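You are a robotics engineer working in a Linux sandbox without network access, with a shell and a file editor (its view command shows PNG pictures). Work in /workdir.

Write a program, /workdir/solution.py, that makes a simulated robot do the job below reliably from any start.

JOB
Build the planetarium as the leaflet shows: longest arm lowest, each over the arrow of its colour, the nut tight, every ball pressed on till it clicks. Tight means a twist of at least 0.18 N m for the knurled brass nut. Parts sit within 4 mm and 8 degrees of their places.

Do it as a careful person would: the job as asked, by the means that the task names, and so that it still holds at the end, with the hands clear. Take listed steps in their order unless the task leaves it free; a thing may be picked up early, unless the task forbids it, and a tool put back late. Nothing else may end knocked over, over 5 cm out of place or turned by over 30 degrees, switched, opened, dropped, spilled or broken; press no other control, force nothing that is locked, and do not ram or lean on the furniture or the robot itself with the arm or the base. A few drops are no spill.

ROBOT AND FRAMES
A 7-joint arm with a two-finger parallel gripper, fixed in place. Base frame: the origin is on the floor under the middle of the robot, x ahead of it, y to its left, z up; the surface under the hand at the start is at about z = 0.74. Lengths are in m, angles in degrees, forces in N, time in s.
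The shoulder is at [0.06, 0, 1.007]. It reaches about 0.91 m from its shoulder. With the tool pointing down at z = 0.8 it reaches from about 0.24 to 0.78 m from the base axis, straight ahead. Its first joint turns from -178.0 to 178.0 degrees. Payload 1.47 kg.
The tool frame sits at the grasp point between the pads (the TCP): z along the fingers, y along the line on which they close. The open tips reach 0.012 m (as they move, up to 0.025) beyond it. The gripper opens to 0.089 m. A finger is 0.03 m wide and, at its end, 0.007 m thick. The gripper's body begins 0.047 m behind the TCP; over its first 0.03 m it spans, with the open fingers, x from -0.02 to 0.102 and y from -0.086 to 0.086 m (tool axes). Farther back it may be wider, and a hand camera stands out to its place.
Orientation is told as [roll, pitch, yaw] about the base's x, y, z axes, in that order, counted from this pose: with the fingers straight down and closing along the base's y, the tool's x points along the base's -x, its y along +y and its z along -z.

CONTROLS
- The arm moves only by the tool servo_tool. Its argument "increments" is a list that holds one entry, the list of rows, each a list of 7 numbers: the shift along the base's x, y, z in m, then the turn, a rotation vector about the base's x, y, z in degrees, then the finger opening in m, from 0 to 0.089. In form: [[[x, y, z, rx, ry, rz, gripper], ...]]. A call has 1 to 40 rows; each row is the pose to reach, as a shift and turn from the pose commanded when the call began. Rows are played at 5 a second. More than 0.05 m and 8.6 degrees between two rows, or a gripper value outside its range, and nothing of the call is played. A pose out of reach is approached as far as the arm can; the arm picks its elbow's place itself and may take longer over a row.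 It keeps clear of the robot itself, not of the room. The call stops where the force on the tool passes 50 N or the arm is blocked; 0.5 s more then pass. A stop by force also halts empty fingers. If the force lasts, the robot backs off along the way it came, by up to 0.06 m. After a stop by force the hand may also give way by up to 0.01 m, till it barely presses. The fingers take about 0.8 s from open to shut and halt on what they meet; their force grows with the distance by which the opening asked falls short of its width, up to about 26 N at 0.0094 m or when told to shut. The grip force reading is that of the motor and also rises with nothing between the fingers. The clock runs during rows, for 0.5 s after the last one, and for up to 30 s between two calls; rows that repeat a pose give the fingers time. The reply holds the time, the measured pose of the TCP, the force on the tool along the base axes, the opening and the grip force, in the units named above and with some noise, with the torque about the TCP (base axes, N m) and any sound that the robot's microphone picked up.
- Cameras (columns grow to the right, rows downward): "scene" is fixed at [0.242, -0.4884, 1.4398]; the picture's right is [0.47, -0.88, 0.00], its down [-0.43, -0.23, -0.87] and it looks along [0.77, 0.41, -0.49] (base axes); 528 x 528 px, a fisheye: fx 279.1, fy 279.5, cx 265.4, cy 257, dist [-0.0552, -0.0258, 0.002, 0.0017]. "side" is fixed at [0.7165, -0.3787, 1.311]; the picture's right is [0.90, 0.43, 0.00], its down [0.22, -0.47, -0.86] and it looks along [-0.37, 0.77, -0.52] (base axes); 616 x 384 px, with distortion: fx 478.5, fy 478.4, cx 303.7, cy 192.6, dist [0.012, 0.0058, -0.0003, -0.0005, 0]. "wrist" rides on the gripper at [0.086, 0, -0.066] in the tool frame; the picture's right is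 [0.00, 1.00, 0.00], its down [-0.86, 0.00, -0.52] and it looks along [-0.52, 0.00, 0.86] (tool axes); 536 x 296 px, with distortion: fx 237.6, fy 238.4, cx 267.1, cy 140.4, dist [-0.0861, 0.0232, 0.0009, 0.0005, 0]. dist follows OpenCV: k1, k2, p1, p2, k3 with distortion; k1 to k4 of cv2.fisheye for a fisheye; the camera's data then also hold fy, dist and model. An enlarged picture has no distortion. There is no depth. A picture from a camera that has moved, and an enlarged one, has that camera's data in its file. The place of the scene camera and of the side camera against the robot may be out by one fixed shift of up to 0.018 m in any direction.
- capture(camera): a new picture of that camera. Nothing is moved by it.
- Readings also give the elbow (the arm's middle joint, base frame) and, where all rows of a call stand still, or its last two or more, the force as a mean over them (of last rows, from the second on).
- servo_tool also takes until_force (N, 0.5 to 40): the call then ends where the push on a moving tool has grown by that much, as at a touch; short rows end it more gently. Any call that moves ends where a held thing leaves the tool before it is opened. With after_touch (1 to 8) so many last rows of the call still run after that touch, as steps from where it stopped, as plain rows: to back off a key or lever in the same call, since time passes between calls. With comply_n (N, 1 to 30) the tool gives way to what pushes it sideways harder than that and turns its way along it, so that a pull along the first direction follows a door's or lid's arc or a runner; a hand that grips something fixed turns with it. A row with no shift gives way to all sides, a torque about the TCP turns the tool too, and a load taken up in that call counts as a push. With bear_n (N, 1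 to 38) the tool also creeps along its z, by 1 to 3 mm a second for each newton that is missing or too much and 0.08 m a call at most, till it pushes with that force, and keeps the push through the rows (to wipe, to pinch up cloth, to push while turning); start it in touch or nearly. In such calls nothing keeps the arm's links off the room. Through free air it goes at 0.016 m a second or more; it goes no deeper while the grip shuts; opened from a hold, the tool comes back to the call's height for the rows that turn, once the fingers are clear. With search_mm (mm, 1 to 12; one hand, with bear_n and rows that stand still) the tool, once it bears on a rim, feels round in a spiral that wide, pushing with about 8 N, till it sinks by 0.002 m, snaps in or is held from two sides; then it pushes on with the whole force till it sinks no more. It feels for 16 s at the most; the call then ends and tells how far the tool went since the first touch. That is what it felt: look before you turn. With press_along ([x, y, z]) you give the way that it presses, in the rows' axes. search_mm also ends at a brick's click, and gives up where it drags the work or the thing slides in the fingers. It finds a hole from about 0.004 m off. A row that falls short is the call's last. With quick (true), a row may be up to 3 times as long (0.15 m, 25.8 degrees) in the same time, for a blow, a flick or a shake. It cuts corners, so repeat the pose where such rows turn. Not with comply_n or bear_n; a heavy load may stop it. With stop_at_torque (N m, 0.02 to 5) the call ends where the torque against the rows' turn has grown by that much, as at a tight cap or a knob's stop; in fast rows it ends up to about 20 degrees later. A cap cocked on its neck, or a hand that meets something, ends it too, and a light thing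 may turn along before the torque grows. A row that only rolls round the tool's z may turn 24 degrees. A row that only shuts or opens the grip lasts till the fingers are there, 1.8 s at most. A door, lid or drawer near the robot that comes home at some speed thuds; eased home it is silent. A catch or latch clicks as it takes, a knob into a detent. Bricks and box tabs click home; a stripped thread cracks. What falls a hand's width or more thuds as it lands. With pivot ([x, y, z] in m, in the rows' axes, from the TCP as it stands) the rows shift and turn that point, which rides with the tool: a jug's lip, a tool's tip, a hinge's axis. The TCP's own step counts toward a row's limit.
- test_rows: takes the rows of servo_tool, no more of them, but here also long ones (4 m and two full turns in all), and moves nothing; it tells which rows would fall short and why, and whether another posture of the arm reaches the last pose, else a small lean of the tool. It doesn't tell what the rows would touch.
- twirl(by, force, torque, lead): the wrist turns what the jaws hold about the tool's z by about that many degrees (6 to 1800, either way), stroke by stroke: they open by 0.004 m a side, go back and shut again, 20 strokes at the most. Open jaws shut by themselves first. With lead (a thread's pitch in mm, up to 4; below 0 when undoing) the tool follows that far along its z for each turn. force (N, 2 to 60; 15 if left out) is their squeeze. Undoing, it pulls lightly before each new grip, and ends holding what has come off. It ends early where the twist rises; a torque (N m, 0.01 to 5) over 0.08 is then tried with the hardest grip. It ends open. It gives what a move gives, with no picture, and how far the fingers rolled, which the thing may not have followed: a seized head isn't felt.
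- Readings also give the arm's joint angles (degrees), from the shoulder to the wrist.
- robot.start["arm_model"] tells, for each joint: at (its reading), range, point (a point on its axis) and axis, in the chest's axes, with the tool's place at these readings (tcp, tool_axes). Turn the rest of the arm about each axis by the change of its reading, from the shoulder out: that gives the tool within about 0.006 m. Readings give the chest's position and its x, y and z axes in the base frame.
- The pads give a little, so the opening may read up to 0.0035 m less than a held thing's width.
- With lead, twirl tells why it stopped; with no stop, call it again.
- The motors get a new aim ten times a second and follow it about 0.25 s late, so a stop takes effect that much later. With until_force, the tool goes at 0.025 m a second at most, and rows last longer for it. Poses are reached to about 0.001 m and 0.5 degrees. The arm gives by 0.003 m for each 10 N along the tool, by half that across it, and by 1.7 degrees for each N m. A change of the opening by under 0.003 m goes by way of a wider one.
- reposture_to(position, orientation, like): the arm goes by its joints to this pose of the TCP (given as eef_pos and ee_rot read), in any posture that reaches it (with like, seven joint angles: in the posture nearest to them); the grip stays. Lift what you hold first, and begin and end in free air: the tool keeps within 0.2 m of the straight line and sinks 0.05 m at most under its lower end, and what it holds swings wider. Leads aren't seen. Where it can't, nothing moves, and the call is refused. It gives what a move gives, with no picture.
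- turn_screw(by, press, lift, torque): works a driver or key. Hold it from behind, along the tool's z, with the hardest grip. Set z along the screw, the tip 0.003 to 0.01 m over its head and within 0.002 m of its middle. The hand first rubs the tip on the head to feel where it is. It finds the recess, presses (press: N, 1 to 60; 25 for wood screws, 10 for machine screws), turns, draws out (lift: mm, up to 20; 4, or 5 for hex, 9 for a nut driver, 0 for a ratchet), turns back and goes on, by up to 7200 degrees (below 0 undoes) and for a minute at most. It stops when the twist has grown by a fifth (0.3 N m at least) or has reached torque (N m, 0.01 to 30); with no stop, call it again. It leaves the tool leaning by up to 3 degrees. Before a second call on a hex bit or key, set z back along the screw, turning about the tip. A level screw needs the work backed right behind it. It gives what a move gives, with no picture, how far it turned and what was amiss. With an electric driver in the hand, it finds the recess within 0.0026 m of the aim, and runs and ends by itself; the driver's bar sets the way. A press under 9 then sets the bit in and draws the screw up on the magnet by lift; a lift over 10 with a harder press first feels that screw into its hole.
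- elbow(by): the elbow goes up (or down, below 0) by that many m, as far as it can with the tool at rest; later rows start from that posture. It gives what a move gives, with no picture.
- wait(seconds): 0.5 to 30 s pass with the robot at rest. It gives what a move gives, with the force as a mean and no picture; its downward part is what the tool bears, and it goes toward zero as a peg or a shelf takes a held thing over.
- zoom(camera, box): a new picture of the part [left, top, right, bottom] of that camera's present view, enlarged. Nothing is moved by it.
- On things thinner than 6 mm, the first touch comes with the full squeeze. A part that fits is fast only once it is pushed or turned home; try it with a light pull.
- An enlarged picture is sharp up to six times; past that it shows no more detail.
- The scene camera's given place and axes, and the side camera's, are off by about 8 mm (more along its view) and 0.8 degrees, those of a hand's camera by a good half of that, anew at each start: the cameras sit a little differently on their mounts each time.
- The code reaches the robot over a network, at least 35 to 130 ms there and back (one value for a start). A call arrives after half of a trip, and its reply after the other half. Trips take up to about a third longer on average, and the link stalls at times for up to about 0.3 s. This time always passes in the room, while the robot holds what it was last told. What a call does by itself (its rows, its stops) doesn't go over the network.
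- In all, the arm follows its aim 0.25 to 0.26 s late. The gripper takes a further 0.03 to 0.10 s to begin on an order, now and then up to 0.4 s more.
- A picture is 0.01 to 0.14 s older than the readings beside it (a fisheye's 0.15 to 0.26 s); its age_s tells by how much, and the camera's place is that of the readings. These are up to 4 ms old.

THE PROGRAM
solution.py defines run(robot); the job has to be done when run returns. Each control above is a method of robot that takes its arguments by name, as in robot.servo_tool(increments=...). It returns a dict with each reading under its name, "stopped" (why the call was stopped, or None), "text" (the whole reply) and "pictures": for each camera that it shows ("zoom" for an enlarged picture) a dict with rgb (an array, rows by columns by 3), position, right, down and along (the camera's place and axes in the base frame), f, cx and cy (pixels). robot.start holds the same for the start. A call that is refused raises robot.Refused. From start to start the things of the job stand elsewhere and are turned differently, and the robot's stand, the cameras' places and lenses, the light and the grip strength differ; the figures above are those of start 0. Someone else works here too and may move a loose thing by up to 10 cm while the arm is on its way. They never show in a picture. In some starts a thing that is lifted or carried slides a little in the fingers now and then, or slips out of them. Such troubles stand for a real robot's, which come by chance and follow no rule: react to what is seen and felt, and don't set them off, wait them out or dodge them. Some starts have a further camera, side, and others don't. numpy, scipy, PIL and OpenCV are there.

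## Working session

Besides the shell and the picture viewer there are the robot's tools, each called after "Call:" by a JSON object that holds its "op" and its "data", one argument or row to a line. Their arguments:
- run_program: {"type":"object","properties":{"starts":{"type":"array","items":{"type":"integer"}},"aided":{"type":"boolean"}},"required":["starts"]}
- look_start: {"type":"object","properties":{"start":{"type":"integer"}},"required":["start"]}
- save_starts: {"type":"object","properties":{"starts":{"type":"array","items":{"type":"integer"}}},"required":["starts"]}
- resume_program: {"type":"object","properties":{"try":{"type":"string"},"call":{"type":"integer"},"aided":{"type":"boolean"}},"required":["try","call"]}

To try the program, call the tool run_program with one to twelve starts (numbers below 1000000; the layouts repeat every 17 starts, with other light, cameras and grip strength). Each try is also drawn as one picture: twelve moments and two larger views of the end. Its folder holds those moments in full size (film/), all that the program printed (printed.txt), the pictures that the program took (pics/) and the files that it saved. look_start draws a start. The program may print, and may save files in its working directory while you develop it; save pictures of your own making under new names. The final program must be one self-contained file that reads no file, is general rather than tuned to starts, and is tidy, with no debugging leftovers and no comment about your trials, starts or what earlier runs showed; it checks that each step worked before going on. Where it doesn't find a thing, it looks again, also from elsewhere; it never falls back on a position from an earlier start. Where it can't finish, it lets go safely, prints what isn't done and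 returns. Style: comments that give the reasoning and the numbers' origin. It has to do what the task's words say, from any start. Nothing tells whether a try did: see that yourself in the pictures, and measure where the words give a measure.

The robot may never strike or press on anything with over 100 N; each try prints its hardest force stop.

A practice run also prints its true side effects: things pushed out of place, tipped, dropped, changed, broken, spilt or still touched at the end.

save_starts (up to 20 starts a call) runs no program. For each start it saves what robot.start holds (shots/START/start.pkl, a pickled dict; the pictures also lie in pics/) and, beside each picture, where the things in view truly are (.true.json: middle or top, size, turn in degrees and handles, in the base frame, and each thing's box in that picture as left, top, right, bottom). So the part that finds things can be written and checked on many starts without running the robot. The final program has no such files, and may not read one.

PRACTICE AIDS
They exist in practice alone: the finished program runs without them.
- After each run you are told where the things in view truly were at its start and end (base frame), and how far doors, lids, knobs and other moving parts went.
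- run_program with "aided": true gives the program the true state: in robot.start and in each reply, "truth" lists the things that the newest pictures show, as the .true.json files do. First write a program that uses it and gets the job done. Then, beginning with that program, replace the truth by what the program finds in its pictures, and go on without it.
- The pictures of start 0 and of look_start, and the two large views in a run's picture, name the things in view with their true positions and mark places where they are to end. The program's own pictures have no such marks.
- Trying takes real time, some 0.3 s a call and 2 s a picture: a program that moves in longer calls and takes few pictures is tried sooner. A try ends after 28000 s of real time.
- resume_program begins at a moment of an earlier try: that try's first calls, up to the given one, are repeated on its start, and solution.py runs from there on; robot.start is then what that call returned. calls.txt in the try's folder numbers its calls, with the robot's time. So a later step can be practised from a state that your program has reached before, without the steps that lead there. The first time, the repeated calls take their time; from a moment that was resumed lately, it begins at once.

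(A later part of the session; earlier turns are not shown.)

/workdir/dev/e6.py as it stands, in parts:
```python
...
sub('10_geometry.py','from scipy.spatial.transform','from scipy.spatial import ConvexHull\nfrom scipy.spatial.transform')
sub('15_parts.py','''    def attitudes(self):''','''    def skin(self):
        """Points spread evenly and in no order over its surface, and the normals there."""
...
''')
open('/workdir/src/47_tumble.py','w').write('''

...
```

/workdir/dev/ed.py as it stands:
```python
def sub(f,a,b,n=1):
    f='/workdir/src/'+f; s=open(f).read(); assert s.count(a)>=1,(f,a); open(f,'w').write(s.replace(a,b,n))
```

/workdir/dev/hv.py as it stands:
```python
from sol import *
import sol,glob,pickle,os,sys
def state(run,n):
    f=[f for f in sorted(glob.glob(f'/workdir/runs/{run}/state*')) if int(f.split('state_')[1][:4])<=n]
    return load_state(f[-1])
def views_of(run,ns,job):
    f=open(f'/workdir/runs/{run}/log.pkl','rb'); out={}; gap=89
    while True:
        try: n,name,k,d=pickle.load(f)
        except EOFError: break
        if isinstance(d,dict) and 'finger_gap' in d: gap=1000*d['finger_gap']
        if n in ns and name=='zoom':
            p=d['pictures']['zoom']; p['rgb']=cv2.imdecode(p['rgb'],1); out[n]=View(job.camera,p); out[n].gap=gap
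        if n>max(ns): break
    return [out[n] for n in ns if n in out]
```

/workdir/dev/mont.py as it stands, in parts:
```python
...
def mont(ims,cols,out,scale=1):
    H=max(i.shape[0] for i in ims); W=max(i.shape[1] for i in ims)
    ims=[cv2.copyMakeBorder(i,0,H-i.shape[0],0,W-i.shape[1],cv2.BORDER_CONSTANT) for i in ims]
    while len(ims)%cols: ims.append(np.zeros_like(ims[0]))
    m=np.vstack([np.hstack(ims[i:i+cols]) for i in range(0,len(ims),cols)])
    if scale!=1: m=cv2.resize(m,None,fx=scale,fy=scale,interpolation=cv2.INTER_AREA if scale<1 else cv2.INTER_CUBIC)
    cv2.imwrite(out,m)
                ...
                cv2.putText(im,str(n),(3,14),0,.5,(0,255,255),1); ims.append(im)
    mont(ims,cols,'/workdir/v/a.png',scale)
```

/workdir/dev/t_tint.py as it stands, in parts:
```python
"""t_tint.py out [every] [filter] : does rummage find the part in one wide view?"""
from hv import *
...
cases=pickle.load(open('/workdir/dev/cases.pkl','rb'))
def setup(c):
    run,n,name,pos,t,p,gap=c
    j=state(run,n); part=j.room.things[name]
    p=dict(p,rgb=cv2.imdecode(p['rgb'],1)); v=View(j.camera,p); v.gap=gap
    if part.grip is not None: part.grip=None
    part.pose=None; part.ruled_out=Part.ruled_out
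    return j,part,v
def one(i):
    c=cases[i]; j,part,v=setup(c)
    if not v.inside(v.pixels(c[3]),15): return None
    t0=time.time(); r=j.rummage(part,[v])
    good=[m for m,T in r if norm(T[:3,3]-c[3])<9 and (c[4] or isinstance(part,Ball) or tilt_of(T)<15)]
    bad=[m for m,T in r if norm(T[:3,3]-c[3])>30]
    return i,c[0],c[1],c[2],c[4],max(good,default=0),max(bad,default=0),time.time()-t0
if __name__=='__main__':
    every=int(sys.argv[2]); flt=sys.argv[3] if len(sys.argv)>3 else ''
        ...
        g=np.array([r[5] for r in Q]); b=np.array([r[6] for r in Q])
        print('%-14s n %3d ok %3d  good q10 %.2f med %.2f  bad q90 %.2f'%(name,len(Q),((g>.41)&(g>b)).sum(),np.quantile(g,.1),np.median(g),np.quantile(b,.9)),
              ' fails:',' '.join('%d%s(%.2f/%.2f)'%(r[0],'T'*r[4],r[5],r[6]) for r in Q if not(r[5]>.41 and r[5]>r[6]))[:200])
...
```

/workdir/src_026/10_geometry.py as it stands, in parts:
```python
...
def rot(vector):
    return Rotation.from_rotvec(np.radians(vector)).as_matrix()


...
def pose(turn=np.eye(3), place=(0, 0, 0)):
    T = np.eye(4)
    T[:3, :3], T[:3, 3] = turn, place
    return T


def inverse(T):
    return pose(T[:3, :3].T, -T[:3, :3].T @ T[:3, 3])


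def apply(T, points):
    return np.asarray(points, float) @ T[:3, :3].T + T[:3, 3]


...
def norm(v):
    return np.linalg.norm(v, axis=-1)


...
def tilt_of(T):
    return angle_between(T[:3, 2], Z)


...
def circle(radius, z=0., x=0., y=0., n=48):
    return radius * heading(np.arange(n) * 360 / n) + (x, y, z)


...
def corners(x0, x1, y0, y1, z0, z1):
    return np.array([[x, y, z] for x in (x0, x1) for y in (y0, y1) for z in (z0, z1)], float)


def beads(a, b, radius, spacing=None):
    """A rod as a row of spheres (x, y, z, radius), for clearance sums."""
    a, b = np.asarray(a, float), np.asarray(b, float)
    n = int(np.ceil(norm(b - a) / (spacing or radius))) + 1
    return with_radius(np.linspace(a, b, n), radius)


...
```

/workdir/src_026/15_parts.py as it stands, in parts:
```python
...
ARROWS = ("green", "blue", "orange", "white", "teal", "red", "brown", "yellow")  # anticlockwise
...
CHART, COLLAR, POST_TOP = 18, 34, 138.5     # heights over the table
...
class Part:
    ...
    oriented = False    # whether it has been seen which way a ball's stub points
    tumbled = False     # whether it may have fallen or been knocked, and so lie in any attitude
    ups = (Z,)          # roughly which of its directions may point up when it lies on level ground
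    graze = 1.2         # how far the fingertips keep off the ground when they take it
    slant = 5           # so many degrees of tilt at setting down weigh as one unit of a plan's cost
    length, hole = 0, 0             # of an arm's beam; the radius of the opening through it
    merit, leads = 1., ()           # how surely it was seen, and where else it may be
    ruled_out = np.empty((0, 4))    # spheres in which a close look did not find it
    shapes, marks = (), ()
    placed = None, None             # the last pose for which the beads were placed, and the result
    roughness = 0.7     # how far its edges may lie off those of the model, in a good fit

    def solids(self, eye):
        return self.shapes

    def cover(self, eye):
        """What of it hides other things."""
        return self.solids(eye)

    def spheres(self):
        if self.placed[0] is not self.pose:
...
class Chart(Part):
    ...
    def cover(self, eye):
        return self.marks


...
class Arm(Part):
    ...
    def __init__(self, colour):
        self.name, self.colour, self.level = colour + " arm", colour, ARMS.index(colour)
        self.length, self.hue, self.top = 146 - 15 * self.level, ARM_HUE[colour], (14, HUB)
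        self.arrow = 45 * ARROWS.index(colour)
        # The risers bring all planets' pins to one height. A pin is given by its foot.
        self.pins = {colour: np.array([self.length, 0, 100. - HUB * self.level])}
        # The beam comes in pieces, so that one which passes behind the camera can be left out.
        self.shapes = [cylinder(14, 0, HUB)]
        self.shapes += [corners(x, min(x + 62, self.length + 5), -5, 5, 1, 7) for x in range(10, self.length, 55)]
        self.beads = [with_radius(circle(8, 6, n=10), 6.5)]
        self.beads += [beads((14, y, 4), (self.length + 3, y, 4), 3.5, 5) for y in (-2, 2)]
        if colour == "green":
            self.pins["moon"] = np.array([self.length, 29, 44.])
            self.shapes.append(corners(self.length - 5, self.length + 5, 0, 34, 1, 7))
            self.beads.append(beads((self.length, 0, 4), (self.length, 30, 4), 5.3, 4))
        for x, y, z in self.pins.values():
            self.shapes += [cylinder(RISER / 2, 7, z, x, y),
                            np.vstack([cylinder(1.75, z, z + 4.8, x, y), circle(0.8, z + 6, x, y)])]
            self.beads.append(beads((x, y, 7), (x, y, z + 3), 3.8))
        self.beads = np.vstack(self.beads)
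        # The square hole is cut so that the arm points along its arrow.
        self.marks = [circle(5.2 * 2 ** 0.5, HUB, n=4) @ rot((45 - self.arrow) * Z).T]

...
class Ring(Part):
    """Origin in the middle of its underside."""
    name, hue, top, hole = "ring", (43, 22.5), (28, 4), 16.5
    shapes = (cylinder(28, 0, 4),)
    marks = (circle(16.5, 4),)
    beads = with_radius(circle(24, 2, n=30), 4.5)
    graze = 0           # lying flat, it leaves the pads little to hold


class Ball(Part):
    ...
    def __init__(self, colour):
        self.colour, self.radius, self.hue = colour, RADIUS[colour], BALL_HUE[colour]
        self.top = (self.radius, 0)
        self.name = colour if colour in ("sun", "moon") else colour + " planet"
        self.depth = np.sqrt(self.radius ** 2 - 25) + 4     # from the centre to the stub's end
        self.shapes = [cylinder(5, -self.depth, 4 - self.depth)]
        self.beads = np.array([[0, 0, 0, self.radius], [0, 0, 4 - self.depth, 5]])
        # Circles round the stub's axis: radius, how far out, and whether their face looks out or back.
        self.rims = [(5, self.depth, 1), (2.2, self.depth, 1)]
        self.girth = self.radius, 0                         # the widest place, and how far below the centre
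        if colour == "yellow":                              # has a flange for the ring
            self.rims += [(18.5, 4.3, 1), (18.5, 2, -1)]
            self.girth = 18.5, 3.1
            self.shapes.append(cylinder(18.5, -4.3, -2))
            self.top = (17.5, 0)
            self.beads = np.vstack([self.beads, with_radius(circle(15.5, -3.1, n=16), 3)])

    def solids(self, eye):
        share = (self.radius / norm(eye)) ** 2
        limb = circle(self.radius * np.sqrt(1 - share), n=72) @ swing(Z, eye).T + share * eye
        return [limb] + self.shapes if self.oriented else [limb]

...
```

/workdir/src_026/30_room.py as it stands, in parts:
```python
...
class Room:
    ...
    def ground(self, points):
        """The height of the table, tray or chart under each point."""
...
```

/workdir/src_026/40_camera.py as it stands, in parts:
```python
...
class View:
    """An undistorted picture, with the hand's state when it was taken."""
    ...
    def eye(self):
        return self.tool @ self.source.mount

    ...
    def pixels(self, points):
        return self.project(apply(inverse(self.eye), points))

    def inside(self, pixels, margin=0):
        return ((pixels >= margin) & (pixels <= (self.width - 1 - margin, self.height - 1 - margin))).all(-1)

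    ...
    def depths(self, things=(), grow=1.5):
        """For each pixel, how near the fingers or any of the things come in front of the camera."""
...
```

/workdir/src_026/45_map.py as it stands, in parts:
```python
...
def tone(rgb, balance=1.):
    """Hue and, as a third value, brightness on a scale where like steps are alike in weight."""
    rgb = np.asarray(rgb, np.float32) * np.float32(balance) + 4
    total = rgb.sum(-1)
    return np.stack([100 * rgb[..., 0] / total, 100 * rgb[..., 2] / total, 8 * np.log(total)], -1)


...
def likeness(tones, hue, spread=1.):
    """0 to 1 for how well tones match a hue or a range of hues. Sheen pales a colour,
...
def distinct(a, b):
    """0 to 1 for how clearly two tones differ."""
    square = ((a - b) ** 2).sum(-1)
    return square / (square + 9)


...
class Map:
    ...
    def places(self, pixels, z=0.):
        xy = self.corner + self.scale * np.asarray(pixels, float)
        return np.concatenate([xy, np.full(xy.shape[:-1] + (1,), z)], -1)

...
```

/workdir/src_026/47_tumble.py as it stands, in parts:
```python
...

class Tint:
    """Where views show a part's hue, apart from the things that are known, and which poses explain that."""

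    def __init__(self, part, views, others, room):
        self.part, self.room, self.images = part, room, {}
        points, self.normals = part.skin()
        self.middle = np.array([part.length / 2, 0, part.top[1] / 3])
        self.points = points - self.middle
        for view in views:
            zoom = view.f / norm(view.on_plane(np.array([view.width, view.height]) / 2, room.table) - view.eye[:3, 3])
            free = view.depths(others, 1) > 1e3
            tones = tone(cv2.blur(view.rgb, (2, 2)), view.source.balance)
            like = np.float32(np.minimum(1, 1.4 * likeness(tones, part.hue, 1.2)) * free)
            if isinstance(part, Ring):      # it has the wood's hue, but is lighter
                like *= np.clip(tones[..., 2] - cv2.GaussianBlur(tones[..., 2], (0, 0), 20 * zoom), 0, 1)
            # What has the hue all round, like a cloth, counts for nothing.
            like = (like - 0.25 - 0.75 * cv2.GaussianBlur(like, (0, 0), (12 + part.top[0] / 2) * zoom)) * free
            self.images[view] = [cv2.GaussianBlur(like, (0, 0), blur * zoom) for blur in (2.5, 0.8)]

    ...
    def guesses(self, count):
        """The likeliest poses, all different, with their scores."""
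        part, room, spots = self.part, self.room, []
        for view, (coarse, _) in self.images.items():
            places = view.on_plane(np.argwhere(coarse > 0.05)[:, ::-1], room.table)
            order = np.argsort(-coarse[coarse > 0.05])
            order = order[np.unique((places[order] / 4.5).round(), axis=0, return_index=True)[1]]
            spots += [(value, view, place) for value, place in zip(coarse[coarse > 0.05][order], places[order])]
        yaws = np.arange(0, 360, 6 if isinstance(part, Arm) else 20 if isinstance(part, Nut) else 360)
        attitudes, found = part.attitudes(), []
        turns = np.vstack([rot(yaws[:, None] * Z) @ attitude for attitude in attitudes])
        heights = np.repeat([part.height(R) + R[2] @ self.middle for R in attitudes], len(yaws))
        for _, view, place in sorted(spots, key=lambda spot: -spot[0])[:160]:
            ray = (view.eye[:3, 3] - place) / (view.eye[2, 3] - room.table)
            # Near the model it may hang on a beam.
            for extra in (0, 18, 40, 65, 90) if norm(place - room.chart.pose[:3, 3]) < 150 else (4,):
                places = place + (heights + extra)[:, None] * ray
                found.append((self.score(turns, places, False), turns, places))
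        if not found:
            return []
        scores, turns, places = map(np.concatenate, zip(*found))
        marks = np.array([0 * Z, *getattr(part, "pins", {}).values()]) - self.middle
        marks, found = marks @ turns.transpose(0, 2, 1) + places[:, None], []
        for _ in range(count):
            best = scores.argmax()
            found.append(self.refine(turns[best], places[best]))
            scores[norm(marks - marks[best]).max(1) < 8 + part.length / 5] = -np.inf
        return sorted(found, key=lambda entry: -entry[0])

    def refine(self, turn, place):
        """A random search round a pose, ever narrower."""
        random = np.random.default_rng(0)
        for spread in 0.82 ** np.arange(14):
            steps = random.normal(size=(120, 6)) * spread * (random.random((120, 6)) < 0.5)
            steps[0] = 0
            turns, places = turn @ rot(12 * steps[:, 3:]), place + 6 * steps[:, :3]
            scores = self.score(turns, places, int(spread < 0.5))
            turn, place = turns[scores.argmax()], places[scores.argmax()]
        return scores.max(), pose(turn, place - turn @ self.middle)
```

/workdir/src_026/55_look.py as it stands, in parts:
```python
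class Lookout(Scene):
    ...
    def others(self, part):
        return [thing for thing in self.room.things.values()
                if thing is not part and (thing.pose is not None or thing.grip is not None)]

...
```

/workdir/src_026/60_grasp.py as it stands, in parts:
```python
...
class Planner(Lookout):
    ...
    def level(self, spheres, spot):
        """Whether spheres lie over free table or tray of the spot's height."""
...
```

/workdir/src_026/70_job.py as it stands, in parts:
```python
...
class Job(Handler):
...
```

```bash
cd /workdir/dev; cat > t10.py <<'EOF'
from t_tint import *
import collections
data=collections.defaultdict(list)
def grab(i):
    c=cases[i]
    if c[4]: return
    run,n,name,pos,t,p,gap=c
    j=state(run,n); part=j.room.things[name]
    if part.pose is None or norm(part.pose[:3,3]-pos)>3: return
    T=part.pose
    p=dict(p,rgb=cv2.imdecode(p['rgb'],1)); v=View(j.camera,p); v.gap=gap
    if not v.inside(v.pixels(pos),15): return
    tones=tone(cv2.blur(v.rgb,(2,2)),v.source.balance)
    m=np.zeros(tones.shape[:2],np.uint8)
    part.oriented=False
    for s in part.solids(apply(inverse(T),v.eye[:3,3])):
        cv2.fillConvexPoly(m,cv2.convexHull(v.pixels(apply(T,s)).round().astype(np.int32)),1)
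    if part.hole: cv2.fillConvexPoly(m,cv2.convexHull(v.pixels(apply(T,circle(part.hole+1.5,part.top[1]))).round().astype(np.int32)),0)
    inner=cv2.erode(m,np.ones((3,3),np.uint8))>0
    free=v.depths(j.others(part),1)>1e3
    ring=(cv2.dilate(m,np.ones((41,41),np.uint8))>0)&~(cv2.dilate(m,np.ones((7,7),np.uint8))>0)&free
    inner&=free
    if inner.sum()<20: return
    return name,tones[inner][::max(1,inner.sum()//200)],np.median(tones[ring],0),j.room.ground(pos)-j.room.table>3
with mp.Pool(2) as p: R=[r for r in p.map(grab,range(len(cases)),8) if r]
pickle.dump(R,open('/tmp/tones.pkl','wb'))
for name in sorted({r[0] for r in R}):
    for tray in (0,1):
        Q=[r for r in R if r[0]==name and r[3]==tray]
        if not Q: continue
        a=np.vstack([np.column_stack([r[1][:,:2],r[1][:,2]-r[2][2]]) for r in Q])
        q=np.quantile(a,[.1,.5,.9],0); hue=Job.__new__(Job)
        print('%-14s'%name,'tray' if tray else 'wood',len(Q),'r',q[:,0].round(1),'b',q[:,1].round(1),'dL',q[:,2].round(1),'bg',np.median([r[2] for r in Q],0).round(1))
EOF
export OMP_NUM_THREADS=1 OPENBLAS_NUM_THREADS=1; time python3 t10.py
```

```text
blue arm       wood 16 r [22.6 26.7 32.9] b [37.8 45.3 50.4] dL [-4.9 -2.5  0.5] bg [43.7 22.9 45.7]
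blue arm       tray 86 r [22.3 27.  36.8] b [31.1 44.7 50.8] dL [-1.5  0.3  2.8] bg [36.7 31.3 42.1]
blue planet    wood 27 r [24.2 25.9 30.4] b [39.5 44.3 46.9] dL [-3.5 -0.8  1. ] bg [43.9 22.7 44. ]
blue planet    tray 16 r [24.5 26.1 28. ] b [41.7 43.8 46.4] dL [-0.4  2.2  3.7] bg [37.3 30.7 40.1]
brown arm      wood 23 r [45.6 48.4 50.8] b [17.2 19.7 22.3] dL [-5.1 -2.6 -1. ] bg [44.3 22.2 46.5]
brown arm      tray 20 r [44.2 47.1 49.9] b [18.2 21.2 24. ] dL [-2.   0.5  2.6] bg [36.9 31.1 43.4]
brown planet   wood 27 r [48.1 51.  52.9] b [15.1 16.9 19.5] dL [-5.4 -3.1 -1.2] bg [44.8 21.5 43.2]
brown planet   tray 13 r [46.6 50.3 52. ] b [16.2 17.9 21.4] dL [-3.4 -0.8  1.4] bg [37.4 30.4 41.9]
green arm      wood 19 r [27.1 30.  36.6] b [20.  23.3 25.5] dL [-6.6 -3.1 -0.6] bg [43.7 22.7 46.6]
green arm      tray 24 r [26.5 28.4 32. ] b [22.2 23.8 26. ] dL [-2.6 -0.1  1.9] bg [36.8 31.  42.4]
green planet   wood 37 r [23.2 27.2 34.1] b [20.4 24.4 35.3] dL [-4.9 -2.8 -0.9] bg [44.6 21.5 42.2]
green planet   tray 6 r [22.6 26.  29.7] b [21.8 26.1 35.3] dL [-2.   0.1  2.1] bg [37.2 30.6 40. ]
moon           wood 26 r [36.9 37.9 40.6] b [25.8 28.6 29.6] dL [-1.8  0.9  2.8] bg [44.3 22.1 44.4]
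moon           tray 8 r [36.8 37.2 38.5] b [28.1 29.4 29.9] dL [1.9 4.3 6. ] bg [37.3 30.6 41.7]
nut            wood 36 r [48.2 54.1 56.2] b [ 6.8  9.  15.5] dL [-5.  -2.5  3.5] bg [44.5 22.  44.8]
nut            tray 7 r [49.6 54.4 55.9] b [ 6.8  8.6 14. ] dL [-0.4  1.4  6.9] bg [37.4 30.6 39.7]
orange arm     wood 34 r [50.5 55.8 58.5] b [11.  13.6 18.5] dL [-2.3 -0.1  1.9] bg [44.9 21.8 45.2]
orange arm     tray 16 r [50.1 54.  57.9] b [11.7 15.3 19. ] dL [-1.   3.   4.3] bg [37.  30.9 42.6]
orange planet  wood 21 r [42.6 46.9 58.5] b [10.2 19.7 23.3] dL [-0.5  2.3  4.5] bg [45.3 21.4 42.4]
orange planet  tray 7 r [42.4 45.2 57.9] b [10.7 21.4 23.6] dL [1.8 4.8 7.1] bg [37.7 30.1 40. ]
red arm        wood 27 r [54.2 60.4 64.6] b [14.2 16.6 20. ] dL [-3.7 -2.   0.1] bg [44.3 22.2 45.6]
red arm        tray 18 r [52.9 58.8 63.6] b [15.2 18.2 21.6] dL [-1.3  1.4  3.6] bg [37.  31.  42.8]
red planet     wood 27 r [57.5 64.8 67.8] b [11.8 13.6 17.3] dL [-5.  -2.6 -0.2] bg [45.  21.5 42.1]
red planet     tray 15 r [56.  64.5 68. ] b [12.4 14.6 19.6] dL [-3.4 -0.2  1.9] bg [37.5 30.7 40. ]
ring           tray 41 r [42.7 43.9 45.2] b [20.2 21.6 23.1] dL [3.5 5.  5.9] bg [37.6 30.2 39.9]
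sun            wood 36 r [55.2 59.2 64.3] b [ 3.4  5.6 11.4] dL [-1.7  0.6  2.5] bg [45.1 21.6 43.6]
sun            tray 14 r [55.2 59.1 63.6] b [ 3.5  5.3 11.6] dL [0.8 2.9 5. ] bg [37.8 30.1 40.6]
teal arm       wood 23 r [20.4 22.8 29.5] b [31.4 35.7 36.9] dL [-2.4 -0.3  1.5] bg [44.  22.3 45.6]
teal arm       tray 23 r [21.2 24.4 27.7] b [33.7 35.4 36.7] dL [-0.6  3.6  5.5] bg [36.7 31.2 44.1]
teal planet    wood 31 r [20.5 23.8 30.1] b [30.4 34.4 36.7] dL [-1.5  0.4  2.5] bg [44.  22.1 43.3]
teal planet    tray 10 r [20.6 23.4 28. ] b [32.2 35.  36.5] dL [0.7 2.8 4.9] bg [36.9 30.8 41.2]
white arm      wood 23 r [37.8 38.5 40.1] b [25.8 27.5 28.2] dL [-0.   3.2  4.4] bg [44.  22.6 46.5]
white arm      tray 20 r [37.9 38.5 40.1] b [26.1 27.6 28.3] dL [4.1 6.6 7.6] bg [37. 31. 43.]
white planet   wood 22 r [39.3 40.5 42. ] b [23.7 25.2 26.5] dL [0.2 2.6 3.9] bg [44.  22.6 45.6]
white planet   tray 16 r [39.6 40.8 42.5] b [23.  24.7 26.3] dL [4.3 6.4 7.6] bg [37.9 29.9 39. ]
yellow arm     wood 23 r [45.1 48.6 51.1] b [11.  14.1 18.7] dL [-1.7  0.9  3.8] bg [44.1 22.3 45.6]
yellow arm     tray 23 r [45.2 47.8 50.8] b [11.  14.8 18.3] dL [0.9 4.4 5.6] bg [37.  30.8 43.3]
yellow planet  wood 29 r [49.6 51.5 53.4] b [ 9.1 10.5 13.3] dL [-1.3  1.   2.7] bg [45.2 21.4 43. ]
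yellow planet  tray 10 r [49.4 51.4 53. ] b [ 9.3 10.5 13.8] dL [1.8 4.3 5.9] bg [38.  29.9 39.9]
real	0m36.053s
user	0m54.572s
sys	0m6.085s
```

```bash
cd /workdir/dev; cat ../src/00_head.py ../src/10_geometry.py; cat ed.py
```

```text
"""Builds the planetarium in the order of its leaflet.

Everything is found with the hand camera. Its mounting error is first measured on the
star chart's arrows. A sweep over the table then gives a map of the parts and of what is
in the way. Each part is looked at again just before it is gripped, measured in the hand,
and brought down on its place with a limit on the force.
"""
from itertools import islice, product

import cv2
import numpy as np
from scipy import ndimage
from scipy.spatial import ConvexHull
from scipy.spatial.transform import Rotation

X, Y, Z = np.eye(3)


class Trouble(Exception):
    """A step did not work out; the message says which."""


class Impasse(Trouble):
    """All the ways round a trouble have been tried."""


# ------------------------------------------------------------------ geometry
# Lengths are in mm and angles in degrees; poses are 4 x 4 matrices.

def rot(vector):
    return Rotation.from_rotvec(np.radians(vector)).as_matrix()


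def rotvec(matrix):
    return np.degrees(Rotation.from_matrix(matrix).as_rotvec())


def pose(turn=np.eye(3), place=(0, 0, 0)):
    T = np.eye(4)
    T[:3, :3], T[:3, 3] = turn, place
    return T


def inverse(T):
    return pose(T[:3, :3].T, -T[:3, :3].T @ T[:3, 3])


def apply(T, points):
    return np.asarray(points, float) @ T[:3, :3].T + T[:3, 3]


def shifted(T, by):
    return pose(T[:3, :3], T[:3, 3] + by)


def norm(v):
    return np.linalg.norm(v, axis=-1)


def unit(v):
    return v / np.maximum(norm(v), 1e-12)[..., None]


def either_way(*amounts):
    return [0] + [sign * amount for amount in amounts for sign in (1, -1)]


def wrap(angle):
    return (angle + 180) % 360 - 180


def bearing(v):
    return np.degrees(np.arctan2(v[..., 1], v[..., 0]))


def heading(angle):
    a = np.radians(angle)
    return np.stack([np.cos(a), np.sin(a), np.zeros_like(a)], -1)


def angle_between(a, b):
    return np.degrees(np.arccos(np.clip((unit(a) * unit(b)).sum(-1), -1, 1)))


def tilt_of(T):
    return angle_between(T[:3, 2], Z)


def swing(a, b):
    """The shortest turn that takes direction a to direction b."""
    axis = np.cross(a, b)
    if norm(axis) < 1e-9:
        axis = np.cross(a, X if abs(unit(a)[0]) < 0.9 else Y)
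    return rot(unit(axis) * angle_between(a, b))


def apart(A, B):
    """Distance and angle between two poses."""
    return norm(A[:3, 3] - B[:3, 3]), norm(rotvec(B[:3, :3] @ A[:3, :3].T))


def between(A, B, share):
    turn = rot(share * rotvec(B[:3, :3] @ A[:3, :3].T)) @ A[:3, :3]
    return pose(turn, A[:3, 3] + share * (B[:3, 3] - A[:3, 3]))


def pointing_down(yaw, lean=0):
    """Tool axes with the camera on the side opposite to yaw. A positive lean swings
    the hand away from its camera's side, so that the camera looks more steeply down."""
    return rot(yaw * Z) @ rot(lean * Y) @ np.diag([-1., 1., -1.])


def circle(radius, z=0., x=0., y=0., n=48):
    return radius * heading(np.arange(n) * 360 / n) + (x, y, z)


def cylinder(radius, low, high, x=0., y=0.):
    return np.vstack([circle(radius, low, x, y), circle(radius, high, x, y)])


def corners(x0, x1, y0, y1, z0, z1):
    return np.array([[x, y, z] for x in (x0, x1) for y in (y0, y1) for z in (z0, z1)], float)


def beads(a, b, radius, spacing=None):
    """A rod as a row of spheres (x, y, z, radius), for clearance sums."""
    a, b = np.asarray(a, float), np.asarray(b, float)
    n = int(np.ceil(norm(b - a) / (spacing or radius))) + 1
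    return with_radius(np.linspace(a, b, n), radius)


def with_radius(points, radius):
    points = np.atleast_2d(points)
    return np.column_stack([points, np.full(len(points), radius)])


def moved(T, spheres):
    return np.column_stack([apply(T, spheres[:, :3]), spheres[:, 3]])


def sub(f,a,b,n=1):
    f='/workdir/src/'+f; s=open(f).read(); assert s.count(a)>=1,(f,a); open(f,'w').write(s.replace(a,b,n))
```

```bash
cd /workdir/dev; cat > e1.py <<'EOF'
from ed import sub
sub('15_parts.py','''    def cover(self, eye):
        return self.marks
''','''    def cover(self, eye):
        """The arrows and the wooden rim. A part may lie on the rest, and shows well there."""
        rim = corners(85, 90, -9, 9, 0, CHART)
        return self.marks + [rim @ rot(yaw * Z).T for yaw in np.arange(32) * 11.25]
''')
sub('47_tumble.py','''            like = np.float32(np.minimum(1, 1.4 * likeness(tones, part.hue, 1.2)) * free)
            if isinstance(part, Ring):      # it has the wood's hue, but is lighter
                like *= np.clip(tones[..., 2] - cv2.GaussianBlur(tones[..., 2], (0, 0), 20 * zoom), 0, 1)
            # What has the hue all round, like a cloth, counts for nothing.
            like = (like - 0.25 - 0.75 * cv2.GaussianBlur(like, (0, 0), (12 + part.top[0] / 2) * zoom)) * free
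''','''            ground = tone(cv2.medianBlur(view.rgb, int((30 + 2.5 * part.top[0]) * zoom) | 1), view.source.balance)
            like = np.minimum(1, 1.4 * likeness(tones, part.hue, 1.2)) * np.minimum(1, 1.3 * distinct(tones, ground))
            like *= rarity(tones, 2500 * zoom ** 2)
            if part.pale:
                like *= np.clip((tones - ground)[..., 2] / 2 + 0.5, 0, 1)
            like = np.float32(like * free)
            like = (like - 0.25 - 0.5 * cv2.GaussianBlur(like, (0, 0), (12 + part.top[0] / 2) * zoom)) * free
''')
sub('47_tumble.py','''class Tint:
''','''def rarity(tones, area):
    """0 to 1 for each pixel: low where tones like its own fill more than that area, as wood, tray and cloth do."""
    cells = tuple(np.moveaxis(np.clip(tones, 0, 79).round().astype(int), -1, 0))
    counts = np.zeros((80, 80, 80), np.float32)
    np.add.at(counts, cells, 1)
    return 1 / (1 + (ndimage.gaussian_filter(counts, (0.8, 0.8, 1.2))[cells] * 12 / area) ** 2)


class Tint:
''')
sub('15_parts.py','''    shapes, marks = (), ()
''','''    pale = False        # whether it is lighter than any ground
    shapes, marks = (), ()
''')
sub('15_parts.py','''        self.arrow = 45 * ARROWS.index(colour)
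''','''        self.arrow, self.pale = 45 * ARROWS.index(colour), colour == "white"
''')
sub('15_parts.py','''    name, hue, top, hole = "ring", (43, 22.5), (28, 4), 16.5
''','''    name, hue, top, hole, pale = "ring", (43, 22.5), (28, 4), 16.5, True
''')
sub('15_parts.py','''        self.top = (self.radius, 0)
''','''        self.top, self.pale = (self.radius, 0), colour in ("white", "moon", "orange")
''')
EOF
python3 e1.py; cd ..; python3 build.py; cd dev; cat > t11.py <<'EOF'
from t_tint import *
from mont import mont
ims=[]
for i in map(int,sys.argv[1:]):
    c=cases[i]; j,part,v=setup(c)
    t=Tint(part,[v],[o for o in j.others(part) if o.merit>.4],j.room)
    a=v.rgb.copy(); a=(255*(a/255.)**.7).astype(np.uint8)
    cv2.putText(a,'%d %s'%(i,c[2]),(3,16),0,.6,(0,255,255),1)
    b=cv2.cvtColor(np.uint8(np.clip(100+200*t.images[v][1],0,255)),cv2.COLOR_GRAY2RGB)
    part.oriented=False
    for k,(s,T) in enumerate(t.guesses(24 if isinstance(part,Nut) else 10)[:3]):
        for q in v.pixels(apply(T,part.beads[:,:3])): cv2.circle(b,(int(q[0]),int(q[1])),1,((255,0,0),(0,255,0),(0,0,255))[k],-1)
        print(i,c[2],round(s,2),T[:3,3]-c[3],round(tilt_of(T)))
    ims+=[a,b]
mont(ims,4,'/workdir/v/a.png',0.85)
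EOF
python3 t11.py 60 171 153 90 123 111 27 81 12 33 228 114
```

```text
60 brown arm 0.58 [0.49 0.19 6.42] 24
60 brown arm 0.48 [-1.7  -0.07 15.27] 135
60 brown arm 0.47 [-2.79  3.62 15.76] 135
171 brown arm 0.62 [3.24 2.42 1.97] 20
171 brown arm 0.48 [ 5.8   2.77 15.35] 134
171 brown arm 0.48 [ 6.18  2.97 15.29] 136
153 brown planet 0.54 [-0.22 -0.07 -2.78] 58
153 brown planet 0.54 [-0.3  -0.08 -2.76] 57
153 brown planet 0.54 [-0.21 -0.11 -2.6 ] 51
90 nut 0.68 [-1.94  0.87  5.91] 35
90 nut 0.68 [0.17 2.   5.35] 32
90 nut 0.68 [2.98 0.69 4.13] 29
123 nut 0.7 [ 3.48 -0.81  6.8 ] 38
123 nut 0.7 [-1.27 -3.03  4.44] 35
123 nut 0.69 [-0.47  0.51  3.6 ] 26
111 orange planet 0.01 [251.79 334.3   16.9 ] 26
111 orange planet 0.0 [-42.65  89.79   4.65] 5
111 orange planet -0.0 [248.55 321.11  31.85] 38
27 teal arm 0.53 [ 2.37 -1.94  2.91] 28
27 teal arm 0.52 [ 2.55 -0.23  3.34] 32
27 teal arm 0.5 [-2.33 -0.31  5.19] 36
81 teal arm 0.48 [-0.91  2.58  4.72] 36
81 teal arm 0.42 [ 0.29  1.45 18.86] 152
81 teal arm 0.39 [-0.03  5.5  21.1 ] 110
12 white arm 0.47 [0.64 0.37 0.31] 4
12 white arm 0.45 [-0.34 -1.39 -0.15] 12
12 white arm 0.38 [-1.64 -0.24 14.13] 155
33 white arm 0.2 [-0.68  0.64 -0.01] 7
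33 white arm 0.14 [-0.98  0.58 13.8 ] 164
33 white arm 0.11 [-2.92  0.88 14.8 ] 110
228 red arm 0.52 [-0.91  0.26 15.52] 149
228 red arm 0.51 [-0.45 -1.67  3.63] 28
228 red arm 0.5 [ 0.4  -2.53  3.91] 31
114 blue arm 0.55 [-2.29  0.11  1.11] 24
114 blue arm 0.48 [ -0.26 162.62   1.72] 5
114 blue arm 0.43 [ -0.57 195.36  -1.06] 4
```

View /workdir/v/a.png

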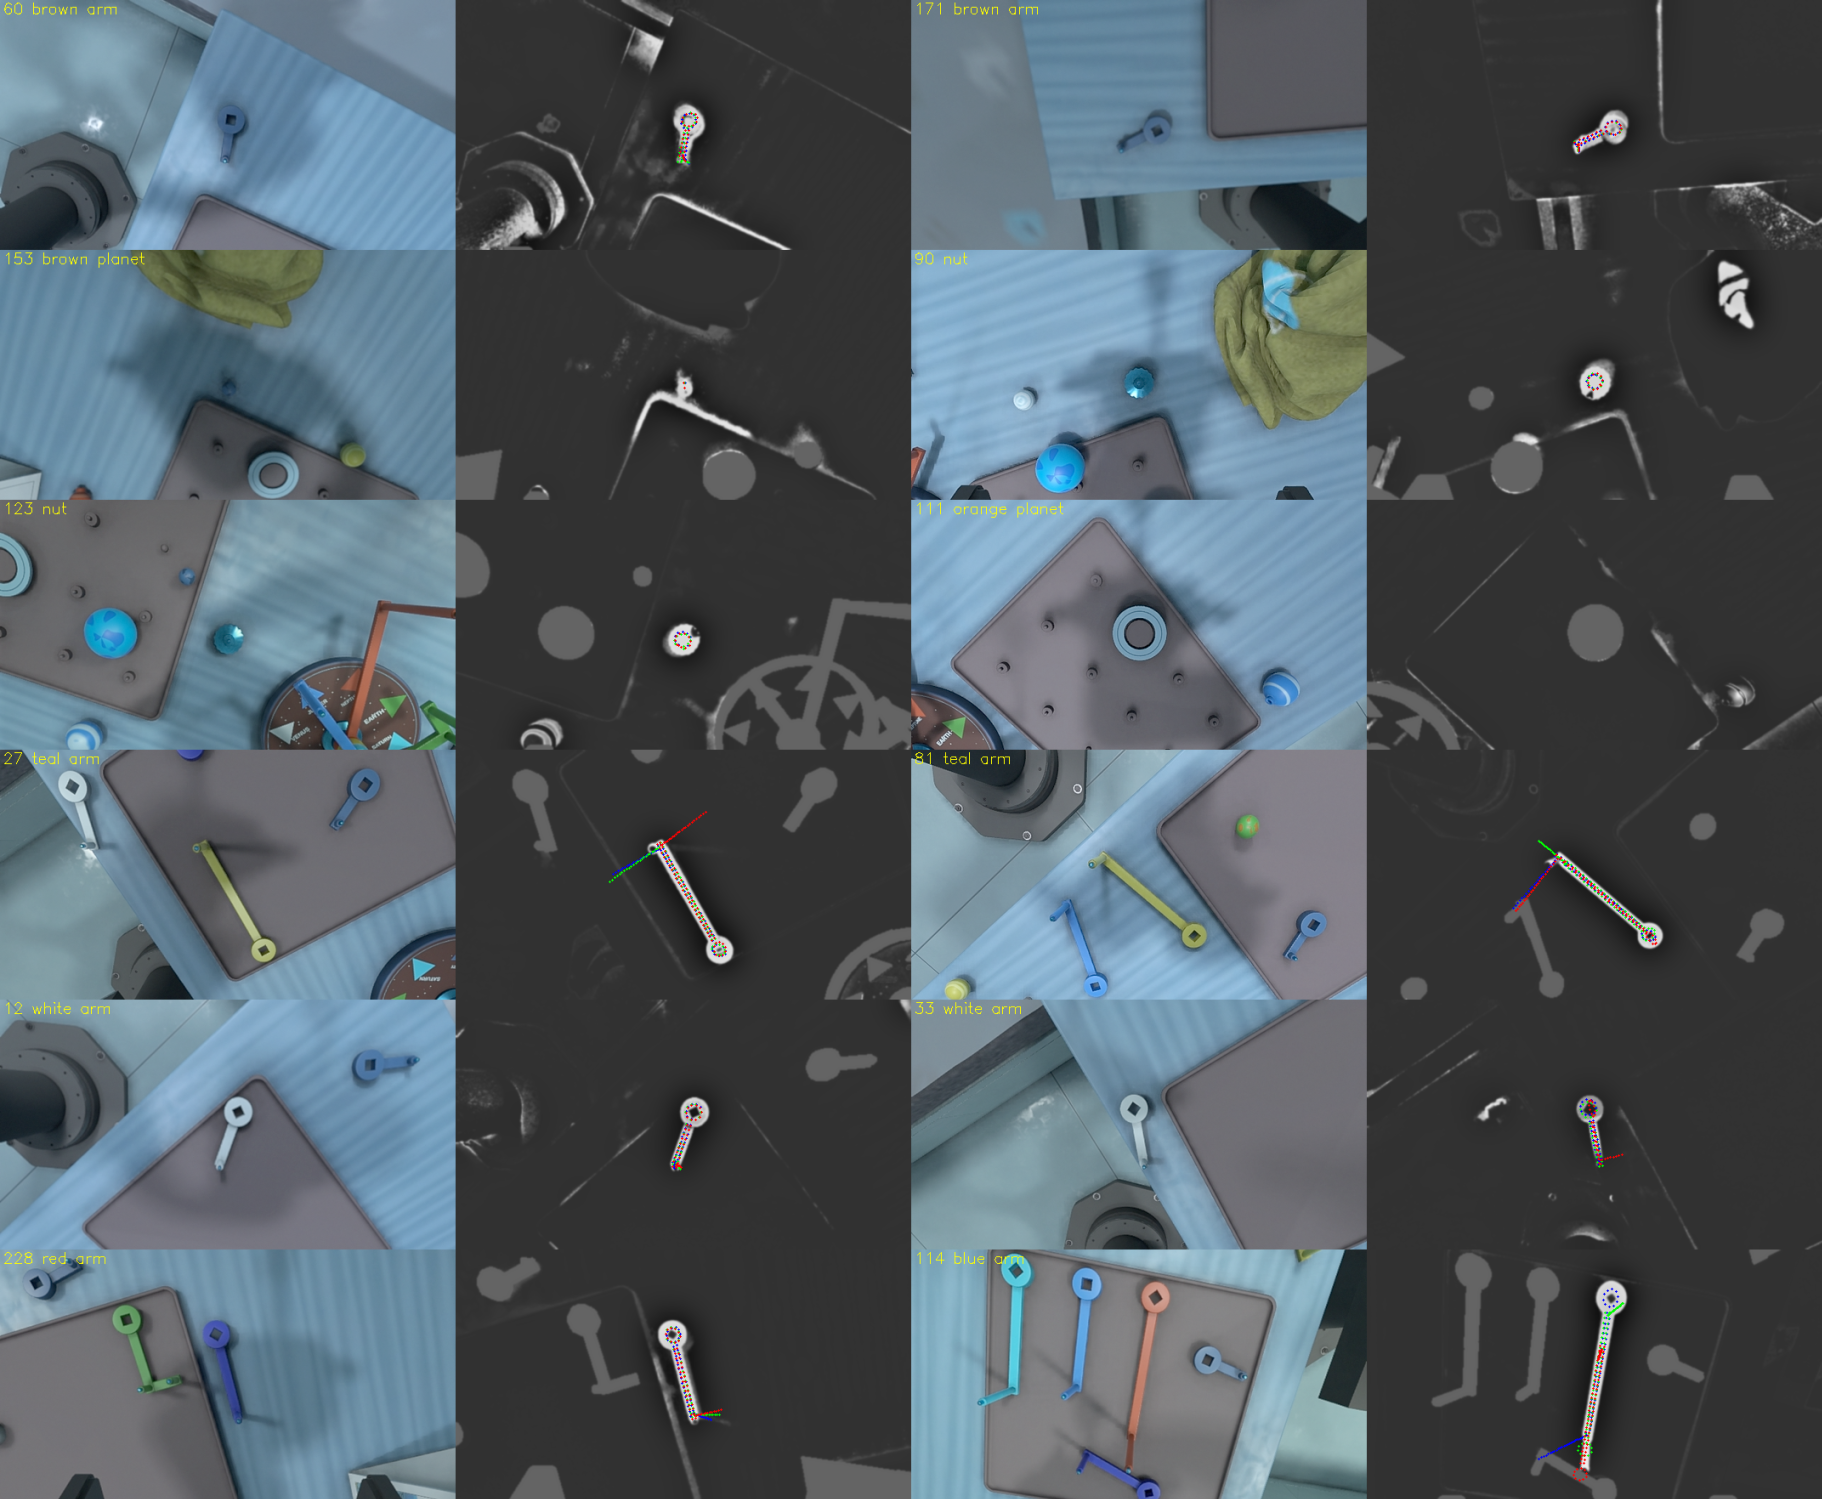

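```bash
cd /workdir/dev; cat > e1.py <<'EOF'
from ed import sub
sub('15_parts.py','colour in ("white", "moon", "orange")','colour in ("white", "moon")')
sub('47_tumble.py','''            like *= rarity(tones, 2500 * zoom ** 2)
''','''            like *= 0.3 + 0.7 * rarity(tones, 2500 * zoom ** 2)
''')
sub('47_tumble.py','''            like = (like - 0.25 - 0.5 * cv2.GaussianBlur(like, (0, 0), (12 + part.top[0] / 2) * zoom)) * free
''','''            like = (like - 0.3 - 0.4 * cv2.GaussianBlur(like, (0, 0), (12 + part.top[0] / 2) * zoom)) * free
''')
sub('47_tumble.py','''        for _ in range(count):
            best = scores.argmax()
            found.append(self.refine(turns[best], places[best]))
''','''        for rank in range(count):
            best = scores.argmax()
            # Any tilt that enlarges its outline gains a little, so the first few are also kept level.
            found += [self.refine(turns[best], places[best], tilt) for tilt in (12, 0)[:1 + (rank < 4 and part.length > 0 or isinstance(part, Nut) and rank < 8)]]
''')
sub('47_tumble.py','''    def refine(self, turn, place):
''','''    def refine(self, turn, place, tilt):
''')
sub('47_tumble.py','''            turns, places = turn @ rot(12 * steps[:, 3:]), place + 6 * steps[:, :3]
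''','''            turns, places = rot(steps[:, 3:] * (tilt, tilt, 12)) @ turn, place + 6 * steps[:, :3]
''')
import re
s=open('t_tint.py').read()
s=s.replace("good=[m for m,T in r if norm(T[:3,3]-c[3])<9 and (c[4] or isinstance(part,Ball) or tilt_of(T)<15)]","good=[m for m,T in r if norm(T[:3,3]-c[3])<22]; up=bool(r) and (c[4] or isinstance(part,Ball) or (tilt_of(r[0][1])<6 and norm(r[0][1][:3,3]-c[3])<6))")
s=s.replace("time.time()-t0\n","time.time()-t0,up\n").replace("print('%-14s n %3d ok %3d ","print('%-14s n %3d ok %3d up %3d").replace("((g>.41)&(g>b)).sum(),","((g>.41)&(g>b)).sum(),sum(r[8] for r in Q),")
open('t_tint.py','w').write(s)
EOF
python3 e1.py; cd ..; python3 build.py; cd dev; export OMP_NUM_THREADS=1 OPENBLAS_NUM_THREADS=1; time timeout 570 python3 t_tint.py b 5
```

```text
blue arm       n  20 ok  20 up  11 good q10 1.24 med 1.38  bad q90 1.09  fails: 
blue planet    n   6 ok   6 up   6 good q10 1.45 med 1.57  bad q90 0.00  fails: 
brown arm      n   8 ok   8 up   5 good q10 0.86 med 0.99  bad q90 0.67  fails: 
brown planet   n  10 ok  10 up  10 good q10 1.37 med 1.47  bad q90 0.83  fails: 
green arm      n  14 ok  13 up  12 good q10 0.44 med 0.81  bad q90 0.41  fails: 167T(0.00/0.85)
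green planet   n  10 ok  10 up  10 good q10 1.16 med 1.23  bad q90 0.03  fails: 
moon           n  15 ok  11 up  15 good q10 0.14 med 0.91  bad q90 0.65  fails: 625(0.00/0.62) 805(0.97/1.12) 850(0.00/0.23) 875(0.35/0.61)
nut            n  16 ok  16 up   3 good q10 1.37 med 1.83  bad q90 0.33  fails: 
orange arm     n  20 ok  20 up  18 good q10 1.48 med 1.51  bad q90 0.88  fails: 
orange planet  n  16 ok   9 up  16 good q10 0.00 med 0.45  bad q90 0.25  fails: 185(0.40/0.20) 245(0.00/0.00) 315(0.18/0.28) 480(0.33/0.00) 650(0.00/0.00) 760(0.00/0.00) 855(0.35/0.00)
red arm        n   9 ok   9 up   7 good q10 1.06 med 1.29  bad q90 0.77  fails: 
red planet     n   9 ok   9 up   9 good q10 1.45 med 1.58  bad q90 0.00  fails: 
ring           n   8 ok   5 up   1 good q10 0.21 med 0.53  bad q90 0.12  fails: 25(0.00/0.12) 880(0.29/0.00) 900(0.39/0.00)
sun            n  11 ok  11 up  11 good q10 1.37 med 1.41  bad q90 0.00  fails: 
teal arm       n  12 ok  12 up  10 good q10 1.18 med 1.31  bad q90 0.77  fails: 
teal planet    n   8 ok   8 up   8 good q10 1.19 med 1.43  bad q90 0.46  fails: 
white arm      n  12 ok  12 up  11 good q10 0.87 med 1.24  bad q90 0.00  fails: 
white planet   n   6 ok   6 up   6 good q10 0.92 med 1.32  bad q90 0.00  fails: 
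yellow arm     n  19 ok  18 up  18 good q10 1.14 med 1.43  bad q90 0.80  fails: 6T(0.43/0.61)
yellow planet  n   6 ok   6 up   6 good q10 1.29 med 1.39  bad q90 0.00  fails: 
time 3.169731638279367
real	6m22.522s
user	12m19.104s
sys	0m1.583s
```

```bash
cd /workdir/dev; sed -i 's/ims+=\[a,b\]/ims+=[a[...,::-1],b[...,::-1]]/' t11.py; python3 t11.py 167 6 625 805 850 875 245 315 650 760 25 880 | head -40
```

```text
167 green arm 0.36 [ 25.83 -62.35  -0.05] 10
167 green arm 0.31 [ 25.52 -63.13  -1.12] 0
167 green arm 0.27 [ 29.17 -57.95  10.37] 65
6 yellow arm 0.39 [106.31   0.14 -15.  ] 3
6 yellow arm 0.31 [140.24  -0.65 -13.08] 9
6 yellow arm 0.29 [ 0.34 -0.13 -2.49] 71
625 moon 0.43 [-164.34   86.7    -3.54] 34
625 moon 0.43 [-164.33   86.74   -3.58] 37
625 moon 0.43 [-164.36   86.5    -3.44] 18
805 moon 0.57 [-89.55 -74.65  -3.23] 43
805 moon 0.57 [-89.44 -74.42  -2.64] 73
805 moon 0.57 [-89.24 -73.8   -0.65] 65
850 moon 0.18 [ 71.12 116.96  14.36] 55
850 moon 0.18 [ 71.69 117.37  14.65] 76
850 moon 0.18 [ 69.77 114.12  19.86] 34
875 moon 0.43 [-74.56  42.89  -2.84] 48
875 moon 0.43 [-74.46  42.73  -2.73] 48
875 moon 0.43 [-74.7   71.05  -3.25] 65
245 orange planet 0.32 [21.96 -2.82 -6.61] 44
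245 orange planet 0.32 [23.22 -3.08 -4.85] 27
245 orange planet 0.31 [23.68 -2.64 -4.86] 27
315 orange planet 0.23 [-25.85   6.15  -4.61] 65
315 orange planet 0.23 [-28.22   6.95  -4.05] 75
315 orange planet 0.23 [-28.03   6.39  -5.07] 66
650 orange planet 0.4 [ 17.61 -17.23  -7.26] 62
650 orange planet 0.4 [ 17.59 -17.23  -6.92] 63
650 orange planet 0.4 [ 17.21 -17.18  -5.35] 38
760 orange planet 0.3 [22.12 -3.2  -5.88] 50
760 orange planet 0.3 [20.29 -3.35 -5.81] 55
760 orange planet 0.3 [21.96 -3.65 -5.02] 18
25 ring 0.16 [-182.88   74.5     3.23] 51
25 ring 0.15 [-183.4    69.7     2.38] 49
25 ring 0.14 [-187.08   74.6    -0.9 ] 46
880 ring 0.1 [-1.16  0.83 -0.97] 10
880 ring 0.1 [-1.03  0.51  1.27] 10
880 ring 0.1 [-1.39  1.09 -2.4 ] 10
```

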